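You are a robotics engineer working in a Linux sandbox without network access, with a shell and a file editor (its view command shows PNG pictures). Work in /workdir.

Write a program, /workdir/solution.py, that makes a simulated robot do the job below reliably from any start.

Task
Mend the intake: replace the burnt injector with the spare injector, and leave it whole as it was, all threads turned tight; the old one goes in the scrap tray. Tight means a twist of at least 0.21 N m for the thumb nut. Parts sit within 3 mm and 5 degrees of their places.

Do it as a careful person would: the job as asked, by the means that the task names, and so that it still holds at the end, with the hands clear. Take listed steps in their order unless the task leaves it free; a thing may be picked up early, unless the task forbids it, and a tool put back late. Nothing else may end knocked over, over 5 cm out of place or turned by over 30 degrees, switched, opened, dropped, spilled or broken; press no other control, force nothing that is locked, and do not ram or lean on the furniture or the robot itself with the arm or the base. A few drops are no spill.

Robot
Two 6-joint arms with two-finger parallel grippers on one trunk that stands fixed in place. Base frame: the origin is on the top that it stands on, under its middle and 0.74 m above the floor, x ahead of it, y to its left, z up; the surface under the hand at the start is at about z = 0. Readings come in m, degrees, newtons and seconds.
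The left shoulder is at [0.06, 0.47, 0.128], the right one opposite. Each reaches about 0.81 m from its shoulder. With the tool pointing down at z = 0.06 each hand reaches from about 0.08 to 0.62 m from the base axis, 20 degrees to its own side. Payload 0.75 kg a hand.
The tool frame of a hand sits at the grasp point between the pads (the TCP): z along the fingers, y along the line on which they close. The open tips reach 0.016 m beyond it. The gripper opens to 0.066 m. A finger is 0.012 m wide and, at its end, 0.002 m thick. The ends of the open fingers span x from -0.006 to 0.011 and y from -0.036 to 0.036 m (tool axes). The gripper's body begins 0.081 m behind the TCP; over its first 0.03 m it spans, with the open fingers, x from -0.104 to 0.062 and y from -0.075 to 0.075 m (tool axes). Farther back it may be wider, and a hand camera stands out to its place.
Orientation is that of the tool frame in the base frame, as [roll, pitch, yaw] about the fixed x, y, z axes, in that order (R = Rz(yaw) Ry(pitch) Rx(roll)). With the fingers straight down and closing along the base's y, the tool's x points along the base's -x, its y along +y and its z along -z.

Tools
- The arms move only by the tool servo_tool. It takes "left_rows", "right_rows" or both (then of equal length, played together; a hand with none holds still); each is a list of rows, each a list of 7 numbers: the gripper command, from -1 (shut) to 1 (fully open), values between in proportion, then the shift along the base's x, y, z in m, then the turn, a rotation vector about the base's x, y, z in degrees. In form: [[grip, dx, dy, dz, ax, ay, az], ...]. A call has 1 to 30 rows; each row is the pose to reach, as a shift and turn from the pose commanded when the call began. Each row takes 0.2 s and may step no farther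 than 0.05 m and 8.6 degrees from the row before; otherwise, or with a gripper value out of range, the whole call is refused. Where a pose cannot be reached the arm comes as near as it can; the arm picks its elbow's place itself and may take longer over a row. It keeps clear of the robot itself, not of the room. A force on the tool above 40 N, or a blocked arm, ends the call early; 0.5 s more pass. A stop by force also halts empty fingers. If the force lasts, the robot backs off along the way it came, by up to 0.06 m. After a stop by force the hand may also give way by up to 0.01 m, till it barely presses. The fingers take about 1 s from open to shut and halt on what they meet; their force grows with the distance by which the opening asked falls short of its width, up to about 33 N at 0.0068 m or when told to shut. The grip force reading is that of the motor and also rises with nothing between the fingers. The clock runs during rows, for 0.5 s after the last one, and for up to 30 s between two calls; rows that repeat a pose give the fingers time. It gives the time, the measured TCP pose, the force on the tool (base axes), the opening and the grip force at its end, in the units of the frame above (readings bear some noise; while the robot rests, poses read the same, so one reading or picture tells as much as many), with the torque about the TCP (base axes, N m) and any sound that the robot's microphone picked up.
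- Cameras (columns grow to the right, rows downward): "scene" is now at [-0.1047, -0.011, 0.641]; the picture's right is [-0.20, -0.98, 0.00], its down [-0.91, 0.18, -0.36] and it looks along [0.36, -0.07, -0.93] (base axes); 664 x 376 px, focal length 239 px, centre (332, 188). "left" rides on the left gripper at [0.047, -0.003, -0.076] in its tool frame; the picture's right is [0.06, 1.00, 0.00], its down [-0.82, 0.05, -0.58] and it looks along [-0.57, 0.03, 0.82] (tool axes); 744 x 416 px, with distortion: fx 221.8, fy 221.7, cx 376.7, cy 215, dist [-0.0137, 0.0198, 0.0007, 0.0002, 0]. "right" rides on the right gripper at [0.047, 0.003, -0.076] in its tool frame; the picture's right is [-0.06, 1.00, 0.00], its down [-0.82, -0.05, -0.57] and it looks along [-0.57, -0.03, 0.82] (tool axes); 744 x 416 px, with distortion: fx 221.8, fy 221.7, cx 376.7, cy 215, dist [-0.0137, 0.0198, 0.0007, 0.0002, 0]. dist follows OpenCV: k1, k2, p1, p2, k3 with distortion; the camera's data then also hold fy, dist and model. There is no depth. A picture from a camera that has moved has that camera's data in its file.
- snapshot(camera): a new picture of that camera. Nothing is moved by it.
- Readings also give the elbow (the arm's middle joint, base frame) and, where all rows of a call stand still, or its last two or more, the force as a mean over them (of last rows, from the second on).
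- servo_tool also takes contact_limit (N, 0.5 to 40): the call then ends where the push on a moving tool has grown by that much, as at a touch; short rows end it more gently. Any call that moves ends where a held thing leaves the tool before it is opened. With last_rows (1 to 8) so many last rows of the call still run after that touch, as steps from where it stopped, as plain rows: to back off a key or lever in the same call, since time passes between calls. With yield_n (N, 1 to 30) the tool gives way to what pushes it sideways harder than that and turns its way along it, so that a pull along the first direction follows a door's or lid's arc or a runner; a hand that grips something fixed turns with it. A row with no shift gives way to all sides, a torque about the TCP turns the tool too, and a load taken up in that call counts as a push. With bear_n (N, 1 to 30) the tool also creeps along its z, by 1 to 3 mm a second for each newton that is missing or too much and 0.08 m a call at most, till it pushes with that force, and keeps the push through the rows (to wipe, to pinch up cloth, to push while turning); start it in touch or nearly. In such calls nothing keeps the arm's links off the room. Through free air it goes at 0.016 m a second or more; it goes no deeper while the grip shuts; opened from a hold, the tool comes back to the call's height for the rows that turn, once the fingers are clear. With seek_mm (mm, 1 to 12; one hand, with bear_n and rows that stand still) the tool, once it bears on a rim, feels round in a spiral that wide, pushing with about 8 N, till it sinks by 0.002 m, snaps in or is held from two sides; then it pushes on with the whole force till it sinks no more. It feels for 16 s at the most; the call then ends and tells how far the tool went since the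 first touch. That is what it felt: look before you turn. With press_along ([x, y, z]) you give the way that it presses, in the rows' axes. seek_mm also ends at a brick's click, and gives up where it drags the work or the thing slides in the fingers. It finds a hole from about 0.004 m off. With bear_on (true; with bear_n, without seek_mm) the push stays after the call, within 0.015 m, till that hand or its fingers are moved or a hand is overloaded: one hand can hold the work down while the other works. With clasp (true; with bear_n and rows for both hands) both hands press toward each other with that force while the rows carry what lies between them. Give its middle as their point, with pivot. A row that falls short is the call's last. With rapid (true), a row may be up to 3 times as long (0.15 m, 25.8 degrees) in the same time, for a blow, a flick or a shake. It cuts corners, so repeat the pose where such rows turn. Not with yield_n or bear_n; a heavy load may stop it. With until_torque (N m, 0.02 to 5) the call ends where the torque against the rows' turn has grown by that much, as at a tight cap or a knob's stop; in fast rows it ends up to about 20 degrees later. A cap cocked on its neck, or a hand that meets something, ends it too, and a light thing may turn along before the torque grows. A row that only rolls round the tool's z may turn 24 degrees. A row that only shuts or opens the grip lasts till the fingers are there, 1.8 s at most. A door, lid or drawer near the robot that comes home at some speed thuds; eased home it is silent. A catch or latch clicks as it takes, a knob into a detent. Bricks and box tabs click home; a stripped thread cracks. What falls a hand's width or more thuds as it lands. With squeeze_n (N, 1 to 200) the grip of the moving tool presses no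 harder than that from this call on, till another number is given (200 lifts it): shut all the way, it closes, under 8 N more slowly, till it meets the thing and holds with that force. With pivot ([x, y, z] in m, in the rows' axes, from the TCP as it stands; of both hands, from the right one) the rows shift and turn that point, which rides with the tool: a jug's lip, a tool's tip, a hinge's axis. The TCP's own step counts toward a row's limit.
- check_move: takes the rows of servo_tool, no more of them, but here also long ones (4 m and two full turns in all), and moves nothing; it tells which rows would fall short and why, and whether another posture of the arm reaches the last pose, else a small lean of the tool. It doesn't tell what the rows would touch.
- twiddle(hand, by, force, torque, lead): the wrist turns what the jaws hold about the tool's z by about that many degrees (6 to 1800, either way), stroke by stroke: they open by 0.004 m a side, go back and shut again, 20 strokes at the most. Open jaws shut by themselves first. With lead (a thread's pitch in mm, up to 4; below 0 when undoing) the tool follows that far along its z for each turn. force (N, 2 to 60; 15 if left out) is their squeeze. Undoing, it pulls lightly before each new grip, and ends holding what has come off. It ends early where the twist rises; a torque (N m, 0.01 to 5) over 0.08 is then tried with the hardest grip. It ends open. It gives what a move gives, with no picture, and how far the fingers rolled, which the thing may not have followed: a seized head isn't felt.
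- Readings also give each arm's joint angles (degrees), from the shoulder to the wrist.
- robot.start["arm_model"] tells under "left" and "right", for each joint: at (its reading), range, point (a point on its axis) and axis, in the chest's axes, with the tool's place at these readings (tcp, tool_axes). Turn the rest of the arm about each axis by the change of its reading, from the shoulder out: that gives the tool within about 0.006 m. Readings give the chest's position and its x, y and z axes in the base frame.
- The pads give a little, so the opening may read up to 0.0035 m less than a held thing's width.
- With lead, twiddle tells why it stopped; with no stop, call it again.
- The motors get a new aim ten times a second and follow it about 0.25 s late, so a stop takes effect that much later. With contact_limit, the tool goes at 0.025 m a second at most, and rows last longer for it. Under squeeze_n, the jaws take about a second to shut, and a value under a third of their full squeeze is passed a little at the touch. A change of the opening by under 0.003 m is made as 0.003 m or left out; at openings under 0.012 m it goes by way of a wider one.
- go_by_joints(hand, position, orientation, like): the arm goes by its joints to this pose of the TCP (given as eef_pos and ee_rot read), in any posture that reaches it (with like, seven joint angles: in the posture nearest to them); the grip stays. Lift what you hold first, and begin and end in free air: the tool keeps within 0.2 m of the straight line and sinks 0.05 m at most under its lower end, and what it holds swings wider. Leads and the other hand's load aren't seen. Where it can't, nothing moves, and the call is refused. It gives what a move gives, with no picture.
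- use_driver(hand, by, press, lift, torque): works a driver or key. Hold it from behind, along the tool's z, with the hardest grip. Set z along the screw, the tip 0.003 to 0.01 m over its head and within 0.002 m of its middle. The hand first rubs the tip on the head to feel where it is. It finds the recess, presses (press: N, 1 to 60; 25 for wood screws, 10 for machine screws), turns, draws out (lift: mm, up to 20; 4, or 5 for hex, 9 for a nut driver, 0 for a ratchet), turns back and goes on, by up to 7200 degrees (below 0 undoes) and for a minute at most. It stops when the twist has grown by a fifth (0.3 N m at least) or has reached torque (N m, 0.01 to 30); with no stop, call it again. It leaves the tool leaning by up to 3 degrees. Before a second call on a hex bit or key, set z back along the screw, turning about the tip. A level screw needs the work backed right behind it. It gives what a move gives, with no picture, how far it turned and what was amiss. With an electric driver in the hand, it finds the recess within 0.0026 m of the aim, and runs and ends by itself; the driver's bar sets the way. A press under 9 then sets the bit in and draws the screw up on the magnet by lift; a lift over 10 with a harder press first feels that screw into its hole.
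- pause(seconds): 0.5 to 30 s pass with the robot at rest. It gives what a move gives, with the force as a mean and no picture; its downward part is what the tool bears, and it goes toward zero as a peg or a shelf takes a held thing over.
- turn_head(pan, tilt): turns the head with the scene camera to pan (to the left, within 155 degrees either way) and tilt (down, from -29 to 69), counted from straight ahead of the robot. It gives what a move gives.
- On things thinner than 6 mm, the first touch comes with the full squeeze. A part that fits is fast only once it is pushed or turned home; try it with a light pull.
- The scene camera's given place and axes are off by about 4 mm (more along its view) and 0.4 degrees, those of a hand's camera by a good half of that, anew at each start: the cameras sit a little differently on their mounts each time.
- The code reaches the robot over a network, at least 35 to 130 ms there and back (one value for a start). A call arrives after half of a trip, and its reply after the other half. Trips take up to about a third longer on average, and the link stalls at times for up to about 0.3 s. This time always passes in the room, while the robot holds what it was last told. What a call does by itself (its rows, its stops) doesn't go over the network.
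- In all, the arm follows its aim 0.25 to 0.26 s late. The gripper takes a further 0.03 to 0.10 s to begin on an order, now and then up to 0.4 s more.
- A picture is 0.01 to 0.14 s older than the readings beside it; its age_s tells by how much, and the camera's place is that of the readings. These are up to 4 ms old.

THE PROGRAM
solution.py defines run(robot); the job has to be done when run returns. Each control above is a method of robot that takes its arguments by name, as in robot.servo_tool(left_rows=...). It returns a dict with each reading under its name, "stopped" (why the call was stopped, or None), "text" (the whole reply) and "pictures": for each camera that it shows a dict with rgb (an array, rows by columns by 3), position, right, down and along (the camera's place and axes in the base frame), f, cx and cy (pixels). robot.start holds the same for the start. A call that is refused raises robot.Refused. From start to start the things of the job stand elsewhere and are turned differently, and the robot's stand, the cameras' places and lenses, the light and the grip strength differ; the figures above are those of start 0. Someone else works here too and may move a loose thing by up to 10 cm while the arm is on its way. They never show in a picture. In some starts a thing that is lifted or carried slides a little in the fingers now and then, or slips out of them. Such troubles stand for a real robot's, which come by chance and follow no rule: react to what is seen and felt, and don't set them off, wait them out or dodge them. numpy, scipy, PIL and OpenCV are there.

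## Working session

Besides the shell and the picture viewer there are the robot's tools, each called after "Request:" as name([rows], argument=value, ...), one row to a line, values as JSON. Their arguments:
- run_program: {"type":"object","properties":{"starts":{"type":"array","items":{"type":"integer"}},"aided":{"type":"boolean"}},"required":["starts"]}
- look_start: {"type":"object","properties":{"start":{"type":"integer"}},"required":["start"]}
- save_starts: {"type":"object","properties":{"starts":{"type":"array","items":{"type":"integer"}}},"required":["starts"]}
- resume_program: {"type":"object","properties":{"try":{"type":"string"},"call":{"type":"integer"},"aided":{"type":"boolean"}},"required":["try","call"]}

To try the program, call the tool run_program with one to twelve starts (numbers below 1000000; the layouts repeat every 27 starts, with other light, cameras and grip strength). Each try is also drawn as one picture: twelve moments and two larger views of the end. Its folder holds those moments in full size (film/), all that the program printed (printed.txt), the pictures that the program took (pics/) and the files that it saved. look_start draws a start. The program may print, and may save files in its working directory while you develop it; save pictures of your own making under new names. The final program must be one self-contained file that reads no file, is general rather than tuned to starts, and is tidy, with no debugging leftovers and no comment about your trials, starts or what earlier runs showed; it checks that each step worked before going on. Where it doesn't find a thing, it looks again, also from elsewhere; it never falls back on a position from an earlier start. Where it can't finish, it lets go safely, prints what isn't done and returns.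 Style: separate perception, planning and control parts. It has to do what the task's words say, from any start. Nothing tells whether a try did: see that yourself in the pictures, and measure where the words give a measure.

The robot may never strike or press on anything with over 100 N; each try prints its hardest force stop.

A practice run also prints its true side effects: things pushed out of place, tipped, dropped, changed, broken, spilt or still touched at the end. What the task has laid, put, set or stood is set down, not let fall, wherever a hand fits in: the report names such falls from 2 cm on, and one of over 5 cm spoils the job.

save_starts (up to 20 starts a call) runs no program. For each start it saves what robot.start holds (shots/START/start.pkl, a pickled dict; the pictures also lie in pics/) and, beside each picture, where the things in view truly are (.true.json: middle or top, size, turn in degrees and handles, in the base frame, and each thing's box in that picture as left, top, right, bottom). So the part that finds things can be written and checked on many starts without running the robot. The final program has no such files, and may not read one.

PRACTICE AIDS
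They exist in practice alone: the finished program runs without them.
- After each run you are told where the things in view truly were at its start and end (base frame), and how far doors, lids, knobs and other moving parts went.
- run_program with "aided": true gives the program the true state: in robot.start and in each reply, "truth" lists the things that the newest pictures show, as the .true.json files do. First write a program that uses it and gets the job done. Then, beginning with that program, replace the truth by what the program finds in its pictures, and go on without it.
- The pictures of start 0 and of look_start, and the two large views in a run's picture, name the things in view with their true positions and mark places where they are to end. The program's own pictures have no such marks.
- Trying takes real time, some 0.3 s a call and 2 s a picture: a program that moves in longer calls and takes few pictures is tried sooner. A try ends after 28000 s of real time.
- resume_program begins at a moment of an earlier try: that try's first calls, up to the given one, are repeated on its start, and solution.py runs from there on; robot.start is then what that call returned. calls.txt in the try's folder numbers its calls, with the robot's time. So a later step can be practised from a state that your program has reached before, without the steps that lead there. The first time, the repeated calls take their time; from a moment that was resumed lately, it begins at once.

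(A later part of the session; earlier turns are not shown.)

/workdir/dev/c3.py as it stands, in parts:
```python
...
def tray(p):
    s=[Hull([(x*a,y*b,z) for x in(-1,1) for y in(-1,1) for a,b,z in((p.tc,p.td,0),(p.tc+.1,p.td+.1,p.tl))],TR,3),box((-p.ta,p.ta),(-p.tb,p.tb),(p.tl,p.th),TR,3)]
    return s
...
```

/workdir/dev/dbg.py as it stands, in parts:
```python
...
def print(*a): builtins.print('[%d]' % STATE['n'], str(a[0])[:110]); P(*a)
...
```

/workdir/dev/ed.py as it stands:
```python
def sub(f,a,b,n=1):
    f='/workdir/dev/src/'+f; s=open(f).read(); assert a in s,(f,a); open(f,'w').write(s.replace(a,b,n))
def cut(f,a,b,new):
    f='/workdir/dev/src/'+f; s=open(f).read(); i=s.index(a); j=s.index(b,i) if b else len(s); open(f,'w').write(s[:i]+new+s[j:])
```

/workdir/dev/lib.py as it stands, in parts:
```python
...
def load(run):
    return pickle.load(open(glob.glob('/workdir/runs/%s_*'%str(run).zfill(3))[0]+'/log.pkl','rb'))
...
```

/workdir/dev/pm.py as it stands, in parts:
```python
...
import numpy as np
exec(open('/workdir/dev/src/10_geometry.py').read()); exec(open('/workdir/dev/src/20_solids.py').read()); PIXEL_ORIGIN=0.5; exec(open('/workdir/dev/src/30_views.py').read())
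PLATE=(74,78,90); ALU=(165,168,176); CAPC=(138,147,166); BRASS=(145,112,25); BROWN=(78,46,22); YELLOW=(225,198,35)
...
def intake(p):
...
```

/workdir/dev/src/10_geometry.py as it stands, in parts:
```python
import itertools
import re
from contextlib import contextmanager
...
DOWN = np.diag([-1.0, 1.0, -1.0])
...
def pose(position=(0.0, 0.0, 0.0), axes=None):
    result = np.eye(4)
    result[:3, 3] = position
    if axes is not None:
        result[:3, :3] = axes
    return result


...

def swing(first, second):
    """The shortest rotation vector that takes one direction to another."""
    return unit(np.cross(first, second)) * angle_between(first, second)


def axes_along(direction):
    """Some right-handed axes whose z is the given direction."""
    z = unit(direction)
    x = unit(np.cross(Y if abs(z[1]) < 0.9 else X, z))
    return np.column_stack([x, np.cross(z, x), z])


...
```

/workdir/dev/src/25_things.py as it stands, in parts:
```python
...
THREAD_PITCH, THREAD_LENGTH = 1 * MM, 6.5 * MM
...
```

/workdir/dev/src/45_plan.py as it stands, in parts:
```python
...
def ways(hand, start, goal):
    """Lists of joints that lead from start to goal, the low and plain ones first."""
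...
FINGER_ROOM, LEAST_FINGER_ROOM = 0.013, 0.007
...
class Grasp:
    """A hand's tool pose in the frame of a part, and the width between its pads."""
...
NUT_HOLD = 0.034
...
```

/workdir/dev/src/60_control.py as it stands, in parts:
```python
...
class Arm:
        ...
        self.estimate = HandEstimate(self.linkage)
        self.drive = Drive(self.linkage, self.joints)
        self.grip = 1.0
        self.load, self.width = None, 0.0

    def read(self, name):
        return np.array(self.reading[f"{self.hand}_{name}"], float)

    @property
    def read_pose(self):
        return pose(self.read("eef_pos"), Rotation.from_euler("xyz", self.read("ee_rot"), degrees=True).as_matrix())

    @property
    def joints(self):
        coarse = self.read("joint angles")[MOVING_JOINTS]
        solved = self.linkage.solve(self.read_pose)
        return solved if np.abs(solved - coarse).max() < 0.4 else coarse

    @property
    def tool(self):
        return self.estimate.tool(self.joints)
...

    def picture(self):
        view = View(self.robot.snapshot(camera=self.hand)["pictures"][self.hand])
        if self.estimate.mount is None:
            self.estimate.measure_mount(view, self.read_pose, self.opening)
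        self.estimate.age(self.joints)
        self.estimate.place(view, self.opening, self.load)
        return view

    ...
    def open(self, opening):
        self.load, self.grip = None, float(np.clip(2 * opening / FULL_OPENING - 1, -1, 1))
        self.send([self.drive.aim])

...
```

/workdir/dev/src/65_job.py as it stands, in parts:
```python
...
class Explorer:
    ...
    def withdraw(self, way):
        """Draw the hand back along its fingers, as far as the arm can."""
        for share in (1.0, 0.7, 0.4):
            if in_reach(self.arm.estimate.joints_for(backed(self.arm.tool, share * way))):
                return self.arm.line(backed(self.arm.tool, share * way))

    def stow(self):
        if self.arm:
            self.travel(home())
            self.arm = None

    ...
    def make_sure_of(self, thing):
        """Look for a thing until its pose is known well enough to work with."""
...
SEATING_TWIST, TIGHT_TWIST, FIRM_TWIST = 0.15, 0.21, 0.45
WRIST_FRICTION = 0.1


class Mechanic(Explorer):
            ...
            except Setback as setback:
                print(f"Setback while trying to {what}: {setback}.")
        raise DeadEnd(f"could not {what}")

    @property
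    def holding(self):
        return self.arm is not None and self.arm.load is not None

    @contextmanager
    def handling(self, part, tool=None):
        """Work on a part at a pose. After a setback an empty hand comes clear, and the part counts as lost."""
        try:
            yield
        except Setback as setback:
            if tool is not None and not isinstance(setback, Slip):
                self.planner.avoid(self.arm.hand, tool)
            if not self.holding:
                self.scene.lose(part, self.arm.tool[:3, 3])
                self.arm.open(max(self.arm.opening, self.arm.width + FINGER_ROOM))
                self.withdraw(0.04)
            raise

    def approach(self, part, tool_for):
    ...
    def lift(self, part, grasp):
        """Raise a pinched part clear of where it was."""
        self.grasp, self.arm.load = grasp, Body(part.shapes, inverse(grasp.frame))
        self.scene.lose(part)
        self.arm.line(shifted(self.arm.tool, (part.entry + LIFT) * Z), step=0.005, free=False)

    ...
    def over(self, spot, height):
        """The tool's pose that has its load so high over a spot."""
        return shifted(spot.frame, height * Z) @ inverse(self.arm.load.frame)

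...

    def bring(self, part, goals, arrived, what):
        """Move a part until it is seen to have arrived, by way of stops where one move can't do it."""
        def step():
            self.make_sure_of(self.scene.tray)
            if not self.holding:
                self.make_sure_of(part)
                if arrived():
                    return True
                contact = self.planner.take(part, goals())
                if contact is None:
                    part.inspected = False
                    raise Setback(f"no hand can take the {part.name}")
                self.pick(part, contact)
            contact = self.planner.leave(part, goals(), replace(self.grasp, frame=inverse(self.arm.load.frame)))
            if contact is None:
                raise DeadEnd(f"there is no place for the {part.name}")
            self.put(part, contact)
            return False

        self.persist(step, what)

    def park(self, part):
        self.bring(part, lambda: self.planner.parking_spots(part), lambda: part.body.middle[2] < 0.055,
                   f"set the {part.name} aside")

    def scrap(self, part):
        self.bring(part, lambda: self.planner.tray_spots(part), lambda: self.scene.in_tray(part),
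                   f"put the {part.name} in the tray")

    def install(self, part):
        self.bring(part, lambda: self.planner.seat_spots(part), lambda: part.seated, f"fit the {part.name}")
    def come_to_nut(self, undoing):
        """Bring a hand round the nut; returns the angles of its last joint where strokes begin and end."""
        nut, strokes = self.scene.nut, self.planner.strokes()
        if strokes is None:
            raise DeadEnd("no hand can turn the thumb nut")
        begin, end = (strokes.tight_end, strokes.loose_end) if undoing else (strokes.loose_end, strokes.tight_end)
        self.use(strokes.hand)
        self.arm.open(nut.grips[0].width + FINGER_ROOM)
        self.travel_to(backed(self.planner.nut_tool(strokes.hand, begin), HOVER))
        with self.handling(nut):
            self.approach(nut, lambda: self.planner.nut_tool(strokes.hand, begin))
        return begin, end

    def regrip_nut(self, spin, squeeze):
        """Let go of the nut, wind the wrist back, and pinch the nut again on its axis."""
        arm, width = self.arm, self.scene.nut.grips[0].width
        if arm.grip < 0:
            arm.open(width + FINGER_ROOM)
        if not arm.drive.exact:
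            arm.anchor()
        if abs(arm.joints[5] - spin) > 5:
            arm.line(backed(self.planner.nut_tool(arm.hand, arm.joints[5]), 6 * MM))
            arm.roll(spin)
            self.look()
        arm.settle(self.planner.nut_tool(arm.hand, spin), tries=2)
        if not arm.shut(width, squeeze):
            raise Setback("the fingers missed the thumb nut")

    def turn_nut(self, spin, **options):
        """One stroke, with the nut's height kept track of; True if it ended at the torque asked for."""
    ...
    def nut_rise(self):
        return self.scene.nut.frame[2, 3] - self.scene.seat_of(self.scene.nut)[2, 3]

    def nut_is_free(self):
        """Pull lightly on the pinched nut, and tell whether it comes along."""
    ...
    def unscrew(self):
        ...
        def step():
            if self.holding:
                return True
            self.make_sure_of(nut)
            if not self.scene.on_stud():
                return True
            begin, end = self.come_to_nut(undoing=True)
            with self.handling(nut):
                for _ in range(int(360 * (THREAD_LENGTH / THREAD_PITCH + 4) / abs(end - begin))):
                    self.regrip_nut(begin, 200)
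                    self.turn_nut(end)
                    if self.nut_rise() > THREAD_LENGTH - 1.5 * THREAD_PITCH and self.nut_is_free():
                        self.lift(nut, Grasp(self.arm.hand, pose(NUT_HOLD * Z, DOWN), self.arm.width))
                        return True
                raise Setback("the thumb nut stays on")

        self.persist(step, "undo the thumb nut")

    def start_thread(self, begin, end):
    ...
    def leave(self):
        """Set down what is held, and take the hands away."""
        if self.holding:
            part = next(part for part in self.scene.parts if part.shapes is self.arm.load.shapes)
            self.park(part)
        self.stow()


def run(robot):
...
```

```bash
cd /workdir; for r in runs/040_*; do echo "$r $(grep -E 'turn True' $r/dbg.txt | tail -1 | awk '{print $(NF-1)}') $(grep TIGHTEN $r/dbg.txt | cut -c12-900) $(grep -c heard $r/dbg.txt)"; done; sed -n '/STROKES/,/SPOT/p' runs/040_start132/dbg.txt | grep -vE "look#|settle" | head -60 | cut -c1-170
```

```text
runs/040_start118 y135.0 TIGHTEN True -42/134:0.20 -45/131:0.27 -48/128:0.30 -51/125:0.35 -54/122:0.41 -57/120:0.49 -60/118:0.54 -63/117:0.53 -66/117:0.49 -69/114:0.36 -72/111:0.45 -75/109:0.32 -78/109:0.34 -81/109:0.47 -84/107:0.53 -87/105:0.59 -89/104:0.64 0
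runs/040_start121 y77.0 TIGHTEN True -42/77:0.38 -45/77:0.32 -48/77:0.25 -51/77:0.37 -54/76:0.50 -57/76:0.63 -60/74:0.65 0
runs/040_start132 y148.0 TIGHTEN True 41/147:0.65 44/145:0.73 1
runs/040_start140 y137.0 TIGHTEN True 42/136:0.16 45/133:0.20 49/130:0.29 51/127:0.29 54/124:0.40 57/122:0.46 60/119:0.56 63/117:0.57 0
runs/040_start179 y-39.0 TIGHTEN True -42/-41:0.23 -45/-44:0.28 -49/-48:0.16 -51/-50:0.15 -54/-53:0.24 -57/-57:0.13 -60/-59:0.36 -63/-62:0.41 -65/-64:0.54 -69/-67:0.52 -72/-67:0.46 -75/-68:0.48 -78/-68:0.43 -81/-68:0.42 -84/-68:0.36 -86/-68:0.47 -89/-69:0.61 -92/-71:0.70 0
runs/040_start180 y-85.0 TIGHTEN True -42/-88:0.30 -45/-90:0.38 -48/-92:0.34 -51/-93:0.37 -54/-93:0.25 -57/-93:0.38 -60/-94:0.49 -63/-97:0.54 -65/-98:0.58 -69/-101:0.66 0
runs/040_start181 y-68.0 TIGHTEN True -42/-70:0.59 -44/-70:0.53 -48/-71:0.52 -51/-71:0.47 -54/-71:0.41 -57/-72:0.37 -60/-72:0.25 -63/-72:0.41 -66/-72:0.54 -68/-73:0.66 -71/-75:0.72 0
runs/040_start182 y-95.0 TIGHTEN True -42/-96:0.56 -45/-98:0.65 0
runs/040_start183 y-100.0 TIGHTEN True -41/-101:0.59 -44/-103:0.64 0
runs/040_start184 y-63.0 TIGHTEN True 42/-64:0.56 45/-66:0.67 0
runs/040_start185 y-89.0 TIGHTEN True -42/-89:0.42 -45/-89:0.31 -48/-90:0.33 -51/-90:0.45 -54/-90:0.61 -57/-92:0.63 0
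runs/040_start186 y-86.0 TIGHTEN True 42/-86:0.60 45/-87:0.50 48/-87:0.51 51/-88:0.47 54/-88:0.40 57/-88:0.27 60/-88:0.37 63/-88:0.43 66/-89:0.50 69/-89:0.51 71/-90:0.62 75/-90:0.57 0
[ 15   61] STROKES Strokes(hand='right', tight_end=np.int64(160), loose_end=np.int64(-160))
[ 22   84]   track thumb nut 0.79 [123.7 -88.8 127.8] y-0.8 t0.0 0.79/74 TRUE [120. -86. 143.] y-90.0 t0
[ 22   84]   track thumb nut 0.79 [123.8 -88.9 127.8] y-0.8 t0.0 0.79/75 TRUE [120. -86. 143.] y-90.0 t0
[ 25   88]   track thumb nut 0.75 [123.7 -88.7 128.2] y-0.8 t0.0 0.75/76 TRUE [120. -86. 143.] y-90.0 t0
[ 25   88]   track thumb nut 0.76 [123.7 -88.7 128.2] y-0.8 t0.0 0.76/77 TRUE [120. -86. 143.] y-90.0 t0
[ 27   90]   track thumb nut 0.83 [123.7 -88.7 128.3] y-0.8 t0.0 0.83/78 TRUE [120. -86. 143.] y-90.0 t0
[ 27   90]   track thumb nut 0.83 [123.7 -88.7 128.3] y-0.8 t0.0 0.83/78 TRUE [120. -86. 143.] y-90.0 t0
[ 28   91]   shut True 26.4 32.3 [123.8 -89.3 160.9]
[ 30   96]   turn False j7 -160 rise 1.1 F [-0.7 -1.2  2.2] Tz -0.15 TRUE [120. -86. 144.] y-131.0 t0
[ 38  106]   shut True 26.6 32.8 [123.7 -88.5 162.7]
[ 40  110]   turn False j7 -159 rise 2.0 F [0.5 2.4 2.4] Tz -0.09 TRUE [120. -86. 145.] y-172.0 t0
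[ 48  120]   shut True 26.9 33.2 [123.6 -88.7 163.5]
[ 50  124]   turn False j7 -159 rise 2.9 F [0.2 8.1 0.8] Tz -0.1 TRUE [120. -86. 146.] y147.0 t0
[ 57  134]   shut True 26.2 33.3 [124.2 -89.4 162.7]
[ 59  138]   turn False j7 -160 rise 3.8 F [-0.7  0.9  6.5] Tz -0.09 TRUE [120. -86. 147.] y106.0 t0
[ 66  147]   shut True 26.6 33.0 [123.9 -88.5 165. ]
[ 68  152]   turn False j7 -159 rise 4.7 F [-0.7  1.2  8.6] Tz -0.1 TRUE [120. -86. 148.] y66.0 t0
[ 76  162]   shut True 26.6 32.7 [123.7 -88.7 166.6]
[ 78  166]   turn False j7 -159 rise 5.5 F [-1.7 -4.3  5.8] Tz -0.12 TRUE [120. -86. 149.] y26.0 t0
[ 80  168]   free False
[ 87  177]   shut True 26.2 33.2 [123.8 -88.7 166.2]
[ 89  182]   turn False j7 -159 rise 6.4 F [0.8 0.4 5.3] Tz -0.09 TRUE [120. -86. 149.] y-15.0 t0
[ 90  182]   free True
[ 91  185]   STOP stopped in row 6 (right hand): the held thing left the tool; the commanded pose is now the
[ 93  188] Setback while trying to undo the thumb nut: the part slipped out of the fingers.
[ 94  188]   track thumb nut 0.76 [123.9 -88.6 134.4] y-1.5 t0.0 0.76/73 TRUE [120. -86. 149.] y-14.0 t0
[ 94  188]   find#16 thumb nut 0.75 x1 [123.9 -88.6 134.4] y-1.5 t0.0  TRUE [120. -86. 149.] y-14.0 t0
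[ 94  188] STROKES Strokes(hand='right', tight_end=np.int64(160), loose_end=np.int64(-160))
[ 99  202]   track thumb nut 0.81 [123.8 -88.6 134.1] y-1.5 t0.0 0.81/75 TRUE [120. -86. 149.] y-14.0 t0
[102  205]   track thumb nut 0.81 [123.7 -88.7 133.9] y-1.5 t0.0 0.81/75 TRUE [120. -86. 149.] y-14.0 t0
[104  207]   track thumb nut 0.86 [123.8 -88.5 134.4] y-1.5 t0.0 0.86/79 TRUE [120. -86. 149.] y-14.0 t0
[105  209]   shut True 26.6 32.9 [124.  -89.2 166.9]
[106  212]   STOP stopped in row 8 (right hand): the held thing left the tool; the commanded pose is now the
[106  212]   TEXT ['heard: thud, thud']
[108  215] Setback while trying to undo the thumb nut: stopped in row 8 (right hand): the held thing left the tool; the commanded pose is now the measured one.
[109  215]   find#20 thumb nut 0.0 x1 None  TRUE [ 126. -305.   12.] y28.0 t74
[111  219]   find#21 thumb nut 0.42 x1 [ 128.2 -310.    30.8] y-9.5 t180.0  TRUE [ 126. -305.   12.] y28.0 t74
[115  225]   track thumb nut 0.65 [ 136.4 -319.     7.4] y-137.9 t73.0 0.65/82 TRUE [ 126. -305.   12.] y28.0 t74
[115  225]   find#22 thumb nut 0.64 x1 [ 136.4 -319.     7.4] y-137.9 t73.0  TRUE [ 126. -305.   12.] y28.0 t74
[117  232]   track thumb nut 0.78 [ 137.5 -319.9    6.9] y-135.8 t73.0 0.79/95 TRUE [ 126. -305.   12.] y28.0 t74
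[117  232]   find#23 thumb nut 0.77 x1 [ 137.5 -319.9    6.9] y-135.8 t73.0  TRUE [ 126. -305.   12.] y28.0 t74
[120  241]   find#24 thumb nut 0.0 x1 [ 137.5 -319.9    6.9] y-135.8 t73.0  TRUE [ 126. -305.   12.] y28.0 t74
[120  241]   find#24 thumb nut 0.63 x3 [ 137.  -317.9    7.2] y-135.8 t73.0  TRUE [ 126. -305.   12.] y28.0 t74
[120  241] TRANSFER fuel cap ('right', 'lean 0', 'yaw 89', 0.022, 0.013, 0.0) 1.5s
[123  255]   track fuel cap 0.74 [124.2 -52.9 121.4] y-1.0 t0.0 0.74/122 TRUE [120. -55. 133.] y-90.0 t1
[123  255]   track fuel cap 0.75 [124.2 -52.9 121.5] y-1.0 t0.0 0.75/123 TRUE [120. -55. 133.] y-90.0 t1
[127  259]   track fuel cap 0.66 [124.2 -53.  121.5] y-1.1 t0.0 0.66/130 TRUE [120. -55. 133.] y-90.0 t1
[127  259]   track fuel cap 0.66 [124.2 -53.  121.6] y-1.1 t0.0 0.66/130 TRUE [120. -55. 133.] y-90.0 t1
[129  261]   track fuel cap 0.67 [124.2 -53.  121.4] y-0.9 t0.0 0.67/140 TRUE [120. -55. 133.] y-90.0 t1
[129  261]   track fuel cap 0.67 [124.2 -53.  121.4] y-0.9 t0.0 0.68/140 TRUE [120. -55. 133.] y-90.0 t1
[133  266]   shut True 20.6 32.9 [124.7 -49.5 142.9]
[134  268] SPOT [260. -40.   0.] y0.0 t0.0 lean 0   1.7s
[318  506] STROKES Strokes(hand='right', tight_end=np.int64(160), loose_end=np.int64(-160))
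[321  513]   track thumb nut 0.78 [123.8 -88.7 134.3] y29.2 t0.0 0.78/72 TRUE [120. -86. 149.] y162.0 t0
[321  513]   track thumb nut 0.78 [123.8 -88.6 134.4] y29.2 t0.0 0.78/72 TRUE [120. -86. 149.] y162.0 t0
[324  516]   track thumb nut 0.8 [123.8 -88.7 134.6] y29.2 t0.0 0.80/76 TRUE [120. -86. 149.] y162.0 t0
[324  516]   track thumb nut 0.8 [123.8 -88.7 134.7] y29.2 t0.0 0.80/75 TRUE [120. -86. 149.] y162.0 t0
[326  518]   track thumb nut 0.79 [123.8 -88.9 134.3] y29.2 t0.0 0.79/77 TRUE [120. -86. 149.] y162.0 t0
[326  518]   track thumb nut 0.79 [123.8 -88.9 134.2] y29.2 t0.0 0.79/77 TRUE [120. -86. 149.] y162.0 t0
[327  520]   shut True 26.6 18.9 [123.8 -89.2 168.5]
```

```bash
cd /workdir/dev; python3 - <<'E'
import sys; sys.path.insert(0,'/workdir/dev')
from ed import *
sub('65_job.py','''                for _ in range(int(360 * (THREAD_LENGTH / THREAD_PITCH + 4) / abs(end - begin))):
                    self.regrip_nut(begin, 200)
                    self.turn_nut(end)
                    if self.nut_rise() > THREAD_LENGTH - 1.5 * THREAD_PITCH and self.nut_is_free():
                        self.lift(nut, Grasp(self.arm.hand, pose(NUT_HOLD * Z, DOWN), self.arm.width))
                        return True
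''','''                self.regrip_nut(begin, 200)
                for stroke in range(int(MOST_TURNING / abs(end - begin)) + 1):
                    if self.nut_rise() > THREAD_LENGTH - 1.5 * THREAD_PITCH and self.nut_is_free():
                        self.lift(nut, Grasp(self.arm.hand, pose(NUT_HOLD * Z, DOWN), self.arm.width))
                        return True
                    if stroke:
                        self.regrip_nut(begin, 200)
                    self.turn_nut(end)
''')
sub('65_job.py','range(int(360 * (THREAD_LENGTH / THREAD_PITCH + 4) / abs(end - begin)))','range(int(MOST_TURNING / abs(end - begin)))')
sub('65_job.py','WRIST_FRICTION = 0.1\n','WRIST_FRICTION = 0.1\nMOST_TURNING = 360 * (THREAD_LENGTH / THREAD_PITCH + 4)\n')
E
cd ..; awk '{n=$0; sub(/^\[ */,"",n); n=n+0; if(n>=228 && n<=318) print}' runs/040_start132/dbg.txt | grep -vE "look#|settle" | cut -c1-170
```

```text
[233  400]   press True from [ 0.6  0.4 23.4] to [0.1 0.4 0. ] F [ 0.3  2.3 10.5]
[237  404]   track fuel cap 0.66 [124.4 -53.  121.7] y-1.0 t0.0 0.66/131 TRUE [120. -55. 133.] y-90.0 t1
[237  404]   track fuel cap 0.66 [124.4 -53.  121.7] y-1.0 t0.0 0.66/130 TRUE [120. -55. 133.] y-90.0 t1
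[238  404] TRANSFER thumb nut ('right', 'lean 28', 'yaw -46', 0.028, 0.013, 0.0) 1.5s
[241  414]   track thumb nut 0.68 [ 137.5 -319.2    7.2] y-136.0 t73.0 0.69/59 TRUE [ 126. -305.   12.] y28.0 t74
[244  416]   track thumb nut 0.7 [ 138.4 -319.2    8.1] y-135.9 t73.0 0.71/50 TRUE [ 126. -305.   12.] y28.0 t74
[247  419]   track thumb nut 0.64 [ 138.1 -319.3    8. ] y-136.6 t73.0 0.80/36 TRUE [ 126. -305.   12.] y28.0 t74
[249  421]   shut True 26.2 32.7 [ 120.3 -301.5   25.3]
[250  423] SPOT [ 180. -240.    0.] y-45.0 t0.0 lean 45 STOPOVER  1.0s
[252  429]   inhand True 0.55/71 0.71/77 [-1.7 -0.  -2.8] [-0.  -7.7  0. ] [ 183.9 -239.    18.3] y-44.9 t7.6 TRUE [ 180. -239.   34.] y90.0 t1
[254  430]   inhand True 0.64/77 0.69/64 [ 0.  -0.1  0.2] [-0.   0.1 -0. ] [ 179.8 -239.3    4.9] y-44.9 t0.2 TRUE [ 177. -237.   22.] y91.0 t7
[255  432] Setback while trying to fit the thumb nut: the part won't go down.
[255  432] SPOT [260.  -40.    7.3] y45.0 t73.0 lean 21 STOPOVER  0.8s
[257  437]   inhand True 0.54/71 0.63/68 [1.9 0.  1.4] [ 0.5  6.4 -0.4] [264.3 -44.2  23.8] y45.0 t66.2 TRUE [270. -49.  30.] y-157.0 t66
[259  439]   inhand True 0.55/64 0.52/65 [ 0.3 -0.  -0.3] [-0.   0.1 -0. ] [260.2 -42.   11. ] y45.3 t72.5 TRUE [265. -47.  15.] y-151.0 t73
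[263  443]   press True from [-0.3 -0.   4.1] to [0.1 1.1 0.5] F [ 1.2 -2.4 12.7]
[267  448]   track thumb nut 0.64 [259.5 -39.2   7.9] y45.2 t73.0 0.64/75 TRUE [264. -44.  12.] y-150.0 t74
[267  448] TRANSFER thumb nut ('right', 'lean 28', 'yaw 135', 0.028, 0.013, 0.0) 1.1s
[270  452]   track thumb nut 0.68 [259.5 -39.5   8.2] y45.3 t73.0 0.68/76 TRUE [264. -44.  12.] y-150.0 t74
[272  454]   track thumb nut 0.67 [259.7 -39.3   8.2] y44.9 t73.0 0.67/68 TRUE [264. -44.  12.] y-150.0 t74
[275  457]   track thumb nut 0.66 [259.7 -39.3   7.7] y44.9 t73.0 0.66/68 TRUE [264. -44.  12.] y-150.0 t74
[276  459]   shut True 26.2 33.1 [277.4 -57.6  26.1]
[277  461] SPOT [ 260. -160.    0.] y0.0 t0.0 lean 45 STOPOVER  0.8s
[279  466]   inhand True 0.63/69 0.81/70 [-2.5  0.  -1.7] [-0.1 -7.4  0. ] [ 257.  -154.3   18. ] y0.0 t8.0 TRUE [ 254. -153.   35.] y136.0 t1
[281  467]   inhand True 0.70/70 0.76/68 [ 0.4 -0.2  3.9] [ 2.4  4.2 -1.9] [ 260.6 -163.5    1. ] y3.0 t3.9 TRUE [ 258. -156.   21.] y136.0 t6
[289  474]   press True from [ 0.7 -0.1  5.8] to [-0.1  0.5 -4. ] F [ 1.9  7.2 11. ]
[293  478]   track thumb nut 0.81 [ 260.2 -159.7   -2.6] y-0.0 t0.0 0.82/84 TRUE [ 257. -155.   16.] y133.0 t0
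[293  478] TRANSFER thumb nut ('right', 'lean 0', 'yaw 91', 0.028, 0.013, 0.0) 0.1s
[296  482]   track thumb nut 0.85 [ 260.1 -159.8   -0.4] y0.5 t0.0 0.85/73 TRUE [ 257. -155.   16.] y133.0 t0
[300  486]   track thumb nut 0.87 [ 260.2 -159.3   -0. ] y0.5 t0.0 0.88/73 TRUE [ 257. -155.   16.] y133.0 t0
[302  488]   track thumb nut 0.85 [ 260.3 -159.1    0.4] y0.5 t0.0 0.85/78 TRUE [ 257. -155.   16.] y133.0 t0
[303  490]   shut True 26.4 32.9 [ 260.6 -155.7   35.6]
[304  492] SPOT [123.7 -88.8 134.6] y29.2 t0.0 lean 0   0.0s
[306  495]   inhand True 0.72/78 0.72/80 [ 0.2 -0.  -0.4] [-0.   0.4 -0. ] [124.5 -90.8 157. ] y29.6 t0.6 TRUE [121. -88. 172.] y162.0 t0
[308  497]   inhand True 0.75/77 0.74/77 [ 0.1  0.  -0.1] [-0.   0.2  0. ] [125.  -89.  143.7] y29.1 t0.4 TRUE [121. -86. 159.] y162.0 t0
[314  503]   press True from [ 0.7 -0.4  9.9] to [ 0.3 -0.4  0.1] F [ 1.2  0.6 13.3]
[318  506]   track thumb nut 0.69 [123.8 -88.9 133.6] y29.2 t0.0 0.70/72 TRUE [120. -86. 149.] y162.0 t0
[318  506]   track thumb nut 0.68 [123.8 -88.9 133.6] y29.2 t0.0 0.68/73 TRUE [120. -86. 149.] y162.0 t0
[318  506] STROKES Strokes(hand='right', tight_end=np.int64(160), loose_end=np.int64(-160))
```

```bash
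cd /workdir; python3 - <<'E'
import pickle,cv2,numpy as np
o=pickle.load(open('runs/034_start170/over.pkl','rb'))
im=np.asarray(o['pics'][0]['rgb']); print(im.shape)
cv2.imwrite('/tmp/l.png',cv2.resize(im[:230,170:480],None,fx=4,fy=4,interpolation=cv2.INTER_CUBIC)[...,::-1])
E
ls runs/040_start182/film | head -20; ls /workdir /workdir/start0/pics
```

```text
(376, 664, 3)
00_0s.png
01_28s.png
02_57s.png
03_82s.png
04_104s.png
05_130s.png
06_166s.png
07_207s.png
08_258s.png
09_319s.png
10_394s.png
11_482s.png
/workdir:
dev
pics
runs
shots
solution.py
start0

/workdir/start0/pics:
000_left.json
000_left.png
000_right.json
000_right.png
000_scene.json
000_scene.png
```

View /tmp/l.png

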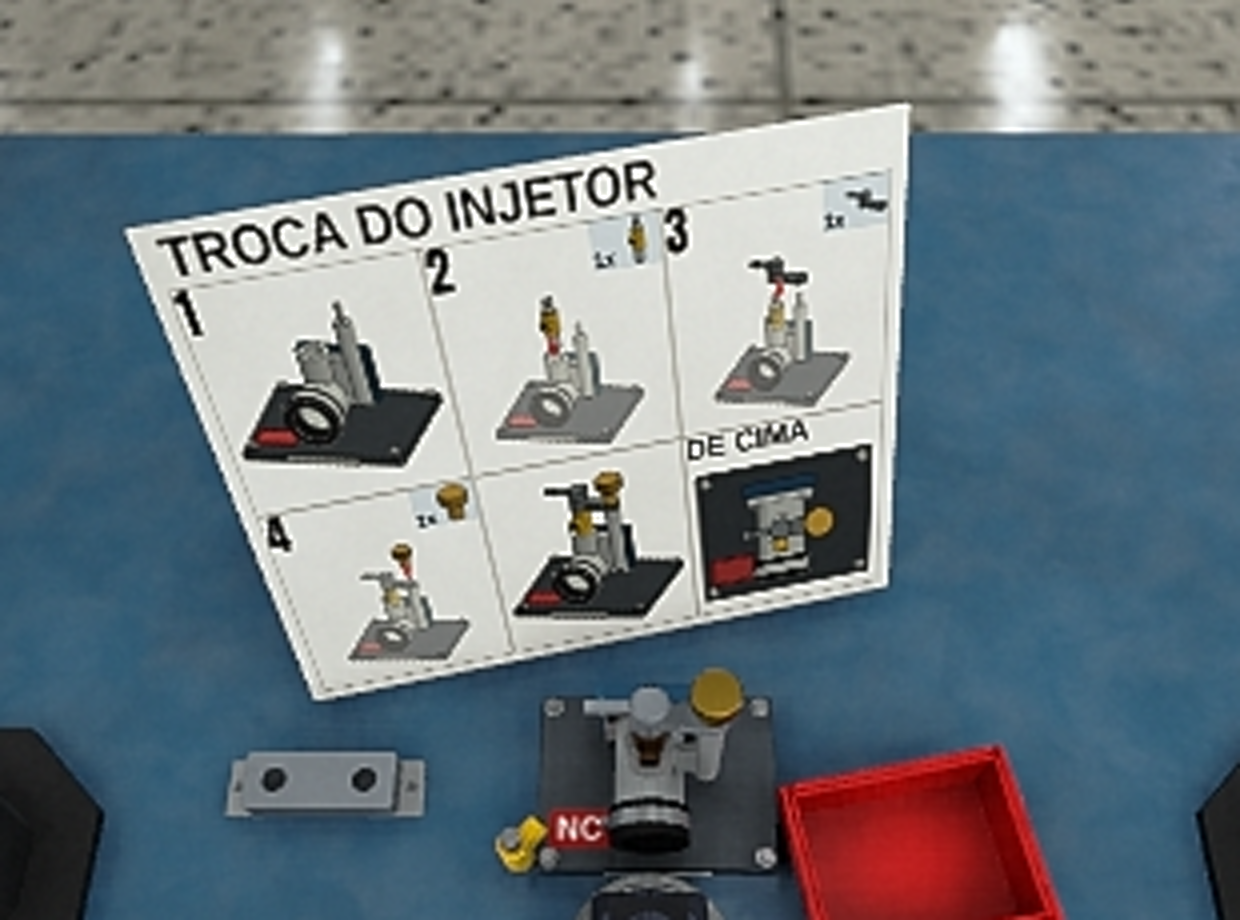

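```bash
cd /workdir/dev; cat src/[1-6]*.py > /tmp/final.py; python3 - <<'E'
import ast,collections,re
s=open('/tmp/final.py').read(); t=ast.parse(s)
words=collections.Counter(re.findall(r'[A-Za-z_]\w*',re.sub(r'""".*?"""','',s,flags=re.S)))
defs=set()
for n in ast.walk(t):
    if isinstance(n,(ast.FunctionDef,ast.ClassDef)): defs.add(n.name)
    if isinstance(n,ast.Name) and isinstance(n.ctx,ast.Store): defs.add(n.id)
    if isinstance(n,ast.Attribute) and isinstance(n.ctx,ast.Store): defs.add(n.attr)
    if isinstance(n,ast.arg): defs.add(n.arg)
    if isinstance(n,ast.alias): defs.add(n.asname or n.name)
print('once:',[d for d in defs if words[d]<2])
for f in ast.walk(t):
    if isinstance(f,ast.FunctionDef):
        loads={n.id for n in ast.walk(f) if isinstance(n,ast.Name) and isinstance(n.ctx,ast.Load)}
        st={n.id for n in ast.walk(f) if isinstance(n,ast.Name) and isinstance(n.ctx,ast.Store)}|{a.arg for a in f.args.args}
        u=[x for x in st-loads if not x.startswith('_') and x!='self']
        if u: print(f.name,u)
attrs=collections.Counter(n.attr for n in ast.walk(t) if isinstance(n,ast.Attribute) and isinstance(n.ctx,ast.Load))
print('attrs never read:',{n.attr for n in ast.walk(t) if isinstance(n,ast.Attribute) and isinstance(n.ctx,ast.Store) and not attrs[n.attr]})
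print([i+1 for i,l in enumerate(s.split('\n')) if len(l)>120 or l!=l.rstrip()])
E
grep -n "^# [A-Z]" /tmp/final.py; wc /tmp/final.py
```

```text
once: ['_eye', 'swing', '_place']
attrs never read: set()
[]
12:# Geometry: poses are 4 x 4 matrices, lengths are metres, angles are degrees
127:# Perception, part 1: the shapes of the things
274:# The intake's frame stands on the bench under the injector, x toward the flange, y toward the rest.
439:# Perception, part 2: pictures, and fitting shapes to their edges
657:# Perception, part 3: finding things by their colours
869:# Perception, part 4: where a hand truly is
955:# Perception, part 5: what is known of the scene
1132:# Planning, part 1: the arms' kinematics
1193:# Planning, part 2: room to move
1307:# Planning, part 3: what it costs to take or leave a part
1451:# Planning, part 4: which hand takes a part how, and where it goes
1606:# Control, part 1: one arm with its hand and camera
1830:# Control, part 2: getting about and looking
1990:# Control, part 3: the work of the hands
  2309  12753 110650 /tmp/final.py
```

```bash
cd /workdir; grep -E "TRANSFER|SPOT|shut True (1|2[0-2])|press" runs/040_start182/dbg.txt | cut -c1-140
```

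```text
[ 82  157] SPOT [220. 280.   0.] y45.0 t0.0 lean 0   1.4s
[ 91  168]   press True from [0.9 0.6 3. ] to [0.2 0.3 0.4] F [-1.6  4.  19.7]
[ 95  172] TRANSFER fuel cap ('left', 'lean 0', 'yaw -90', 0.022, 0.013, 0.0) 1.7s
[107  190]   shut True 20.7 32.9 [116.3  45.  142.8]
[108  192] SPOT [ 20. 200.   0.] y0.0 t0.0 lean 0   1.3s
[118  203]   press True from [-0.7 -0.3  5. ] to [0.2 0.  0.7] F [-1.6  4.2 23.2]
[122  206] TRANSFER burnt injector ('right', 'lean 0', 'yaw 0', 0.0196, 0.013, 0.0) 0.1s
[137  235]   shut True 17.9 32.8 [119.2  48.  121.9]
[138  237] SPOT [ 105.2 -216.5    4.1] y3.9 t0.0 lean 0   0.1s
[148  249]   press True from [ 0.  -0.3  5.4] to [-0.1  0.4 -0. ] F [ 0.4 -1.1 17.4]
[152  252] TRANSFER spare injector ('left', 'lean 0', 'yaw 158', 0.0196, 0.013, 0.0) 0.0s
[163  272]   shut True 18.3 32.7 [113.9 137.4  56.7]
[164  275] SPOT [116.6  48.1  66.2] y0.1 t0.0 lean 0   0.0s
[180  293]   press True from [-0.   0.1 26.4] to [ 0.6 -0.2  0.1] F [ 1.4 -1.6 11. ]
[184  296] TRANSFER fuel cap ('left', 'lean 0', 'yaw -90', 0.022, 0.013, 0.0) 0.0s
[195  310]   shut True 20.7 32.7 [ 21.4 197.1  23.9]
[196  312] SPOT [116.6  48.1 121.2] y0.1 t0.0 lean 0   0.0s
[211  326]   press True from [-0.5 -0.4 23.3] to [-0.2 -0.3 -0.1] F [ 0.3 -2.3 10.2]
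[216  330] TRANSFER thumb nut ('left', 'lean 0', 'yaw -53', 0.028, 0.013, 0.0) 0.1s
[225  343] SPOT [116.7  12.1 134.7] y-179.9 t0.0 lean 0   0.0s
[235  354]   press True from [ 0.4 -0.   9.8] to [ 0.5 -0.4  0.1] F [-0.5 -0.6 12.6]
```

```bash
cd /workdir; cat > solution.py <<'E'
def run(robot):
    hand = 'left' if robot.start['left_finger_force'] > robot.start['right_finger_force'] else 'right'
    out = []
    def go(dz):
        r = robot.servo_tool(**{hand + '_rows': [[-1, 0, 0, dz, 0, 0, 0]]})
        z = [t['centre'][2] for t in r.get('truth', []) if 'injector' in t['name'] and t.get('centre', [0, 0, 0])[2] > .09 and 'leaflet' not in t['name']]
        out.append('%.1f/%s:%.0f%s%s' % (r[hand + '_eef_pos'][2] * 1000, z, r[hand + '_wrist_force'][2], r['stopped'] or '', [l for l in r['text'].split('\n') if 'heard' in l] or ''))
        return r
    for k in range(12):
        if go(-0.0015)['stopped']: break
    out.append('UP')
    for k in range(20): go(0.0015)
    print(' '.join(out))
E
```

```text
(no output)
```

Request:
resume_program(try="040_start182", call=137, aided=true)

```text
start 182: the program ran to its end; ended at 258 s after 32 calls; force stops 0; side effects: intake burnt is still touched; picture: runs/041_start182/film.png
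truly, at the start (base frame, m): spare injector middle [0.127, 0.135, 0.034], turned 69.0 degrees; fuel cap middle [0.12, 0.045, 0.133], turned -90.0 degrees; thumb nut middle [0.12, 0.014, 0.143], turned -90.0 degrees; burnt injector middle [0.113, 0.05, 0.1], turned -90.0 degrees; intake scrap top [0.109, -0.209, 0.004], turned -56.0 degrees; injector change leaflet middle [0.36, -0.014, 0.133], turned -89.0 degrees; scrap tray middle [0.109, -0.209, 0.023], turned -56.0 degrees
truly, at the end (base frame, m): spare injector middle [0.127, 0.135, 0.034], turned 69.0 degrees; fuel cap middle [0.026, 0.198, 0.012], turned -90.0 degrees; thumb nut middle [0.223, 0.282, 0.016], turned -48.0 degrees; burnt injector middle [0.113, 0.049, 0.119], turned -90.0 degrees; intake scrap top [0.109, -0.209, 0.004], turned -56.0 degrees; injector change leaflet middle [0.36, -0.014, 0.133], turned -89.0 degrees; scrap tray middle [0.109, -0.209, 0.023], turned -56.0 degrees
117.4/[0.1]:3 117.4/[0.1]:3 117.4/[0.1]:5 117.4/[0.1]:4 117.4/[0.1]:4 117.4/[0.1]:6 117.3/[0.1]:8 117.3/[0.1]:8 117.2/[0.1]:9 117.2/[0.1]:10 117.2/[0.1]:9 117.1/[0.1]:11 UP 117.1/[0.1]:10 117.1/[0.1]:3 117.1/[0.1]:0 117.1/[0.1]:1 117.1/[0.1]:1 117.1/[0.1]:0 118.8/[0.101]:1 119.9/[0.103]:-4 120.7/[0.103]:-3 122.5/[0.105]:-3 122.9/[0.105]:-3 123.6/[0.106]:-3 124.9/[0.107]:-4 126.4/[0.109]:-3 128.0/[0.11]:-4 130.4/[0.113]:-4 131.8/[0.114]:-5 132.9/[0.115]:-3 133.9/[0.117]:-4 136.4/[0.119]:-4
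```

Request:
resume_program(try="040_start182", call=180, aided=true)

```text
start 182: the program ran to its end; ended at 317 s after 32 calls; force stops 0; side effects: intake spare is still touched; picture: runs/042_start182/film.png
truly, at the start (base frame, m): spare injector middle [0.127, 0.135, 0.034], turned 69.0 degrees; fuel cap middle [0.12, 0.045, 0.133], turned -90.0 degrees; thumb nut middle [0.12, 0.014, 0.143], turned -90.0 degrees; burnt injector middle [0.113, 0.05, 0.1], turned -90.0 degrees; intake scrap top [0.109, -0.209, 0.004], turned -56.0 degrees; injector change leaflet middle [0.36, -0.014, 0.133], turned -89.0 degrees; scrap tray middle [0.109, -0.209, 0.023], turned -56.0 degrees
truly, at the end (base frame, m): spare injector middle [0.113, 0.05, 0.103], turned -89.0 degrees; fuel cap middle [0.026, 0.198, 0.012], turned -90.0 degrees; thumb nut middle [0.223, 0.282, 0.016], turned -48.0 degrees; burnt injector middle [0.101, -0.21, 0.038], turned -87.0 degrees; intake scrap top [0.109, -0.209, 0.004], turned -56.0 degrees; injector change leaflet middle [0.36, -0.014, 0.133], turned -89.0 degrees; scrap tray middle [0.109, -0.209, 0.023], turned -56.0 degrees
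122.1/[0.1]:12 122.1/[0.1]:15 122.0/[0.1]:16 122.0/[0.1]:17 122.0/[0.1]:20 122.0/[0.1]:21 122.0/[0.1]:21 121.9/[0.1]:24 121.9/[0.1]:26 121.9/[0.1]:28 121.9/[0.1]:30 121.9/[0.1]:32 UP 121.9/[0.1]:31 121.9/[0.1]:28 121.9/[0.1]:25 121.9/[0.1]:22 121.9/[0.1]:21 121.9/[0.1]:17 121.9/[0.1]:17 121.9/[0.1]:14 121.9/[0.1]:12 121.9/[0.1]:11 121.9/[0.1]:8 121.8/[0.1]:8 121.8/[0.1]:4 121.8/[0.1]:3 121.8/[0.1]:2 121.9/[0.1]:-1 121.9/[0.1]:-2 122.0/[0.1]:-3 123.2/[0.101]:-4 125.0/[0.103]:-3
```

```bash
cd /workdir/dev; python3 - <<'E'
import sys; sys.path.insert(0,'/workdir/dev')
from ed import *
cut('10_geometry.py','def swing(','def axes_along','')
sub('10_geometry.py','import itertools\n','''"""Mend the intake: swap its burnt injector for the spare one, and put the old one in the scrap tray.

Perception fits shape models to the pictures: the head camera finds the things, and the hand cameras correct the
arms' true poses against the intake. Planning chooses hands, grasps, places and free ways. Control carries out the
steps, checks each by sight or by feel, and takes it up again after a setback.
"""
import itertools
''')
sub('60_control.py','''    def picture(self):''','''    @property
    def pinching(self):
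        return self.grip <= -1

    def picture(self):''')
sub('65_job.py','        if arm.grip < 0:\n','        if arm.pinching:\n')
sub('65_job.py','''                self.arm.open(max(self.arm.opening, self.arm.width + FINGER_ROOM))
                self.withdraw(0.04)
            raise
''','''                self.let_go()
            raise
''')
sub('65_job.py','''    @contextmanager
    def handling''','''    def let_go(self):
        self.arm.open(max(self.arm.opening, self.arm.width + FINGER_ROOM))
        self.withdraw(0.04)

    @contextmanager
    def handling''')
sub('65_job.py','''                self.arm.open(nut.grips[0].width + FINGER_ROOM)
                self.withdraw(0.04)
''','''                self.let_go()
''')
sub('65_job.py','''            self.park(part)
        self.stow()''','''            self.park(part)
        elif self.arm and self.arm.pinching:
            self.let_go()
        self.stow()''')
sub('65_job.py','''    def bring(self, part, goals, arrived, what):''','''    def bring(self, part, goals, arrived, what, into=None):''')
sub('65_job.py','''            self.make_sure_of(self.scene.tray)
            if not self.holding:''','''            if into:
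                self.make_sure_of(into)
            if not self.holding:''')
sub('65_job.py','''in the tray")

''','''in the tray", into=self.scene.tray)

''')
E
cat src/[1-6]*.py > ../solution.py; python3 -c "import ast;ast.parse(open('../solution.py').read())"; awk 'length>120' ../solution.py; grep -n "open(\|print(" ../solution.py
```

```text
1823:    def open(self, opening):
1917:                    self.arm.open(FULL_OPENING)
2020:                print(f"Setback while trying to {what}: {setback}.")
2028:        self.arm.open(max(self.arm.opening, self.arm.width + FINGER_ROOM))
2063:        self.arm.open(contact.opening)
2111:            arm.open(contact.opening)
2162:        self.arm.open(nut.grips[0].width + FINGER_ROOM)
2172:            arm.open(width + FINGER_ROOM)
2313:        print("The intake is mended.")
2315:        print(f"Stopped: {trouble}. Not done: {'; '.join(name for name, _ in steps)}.")
2319:        print(f"The hands could not be taken clear: {trouble}.")
```

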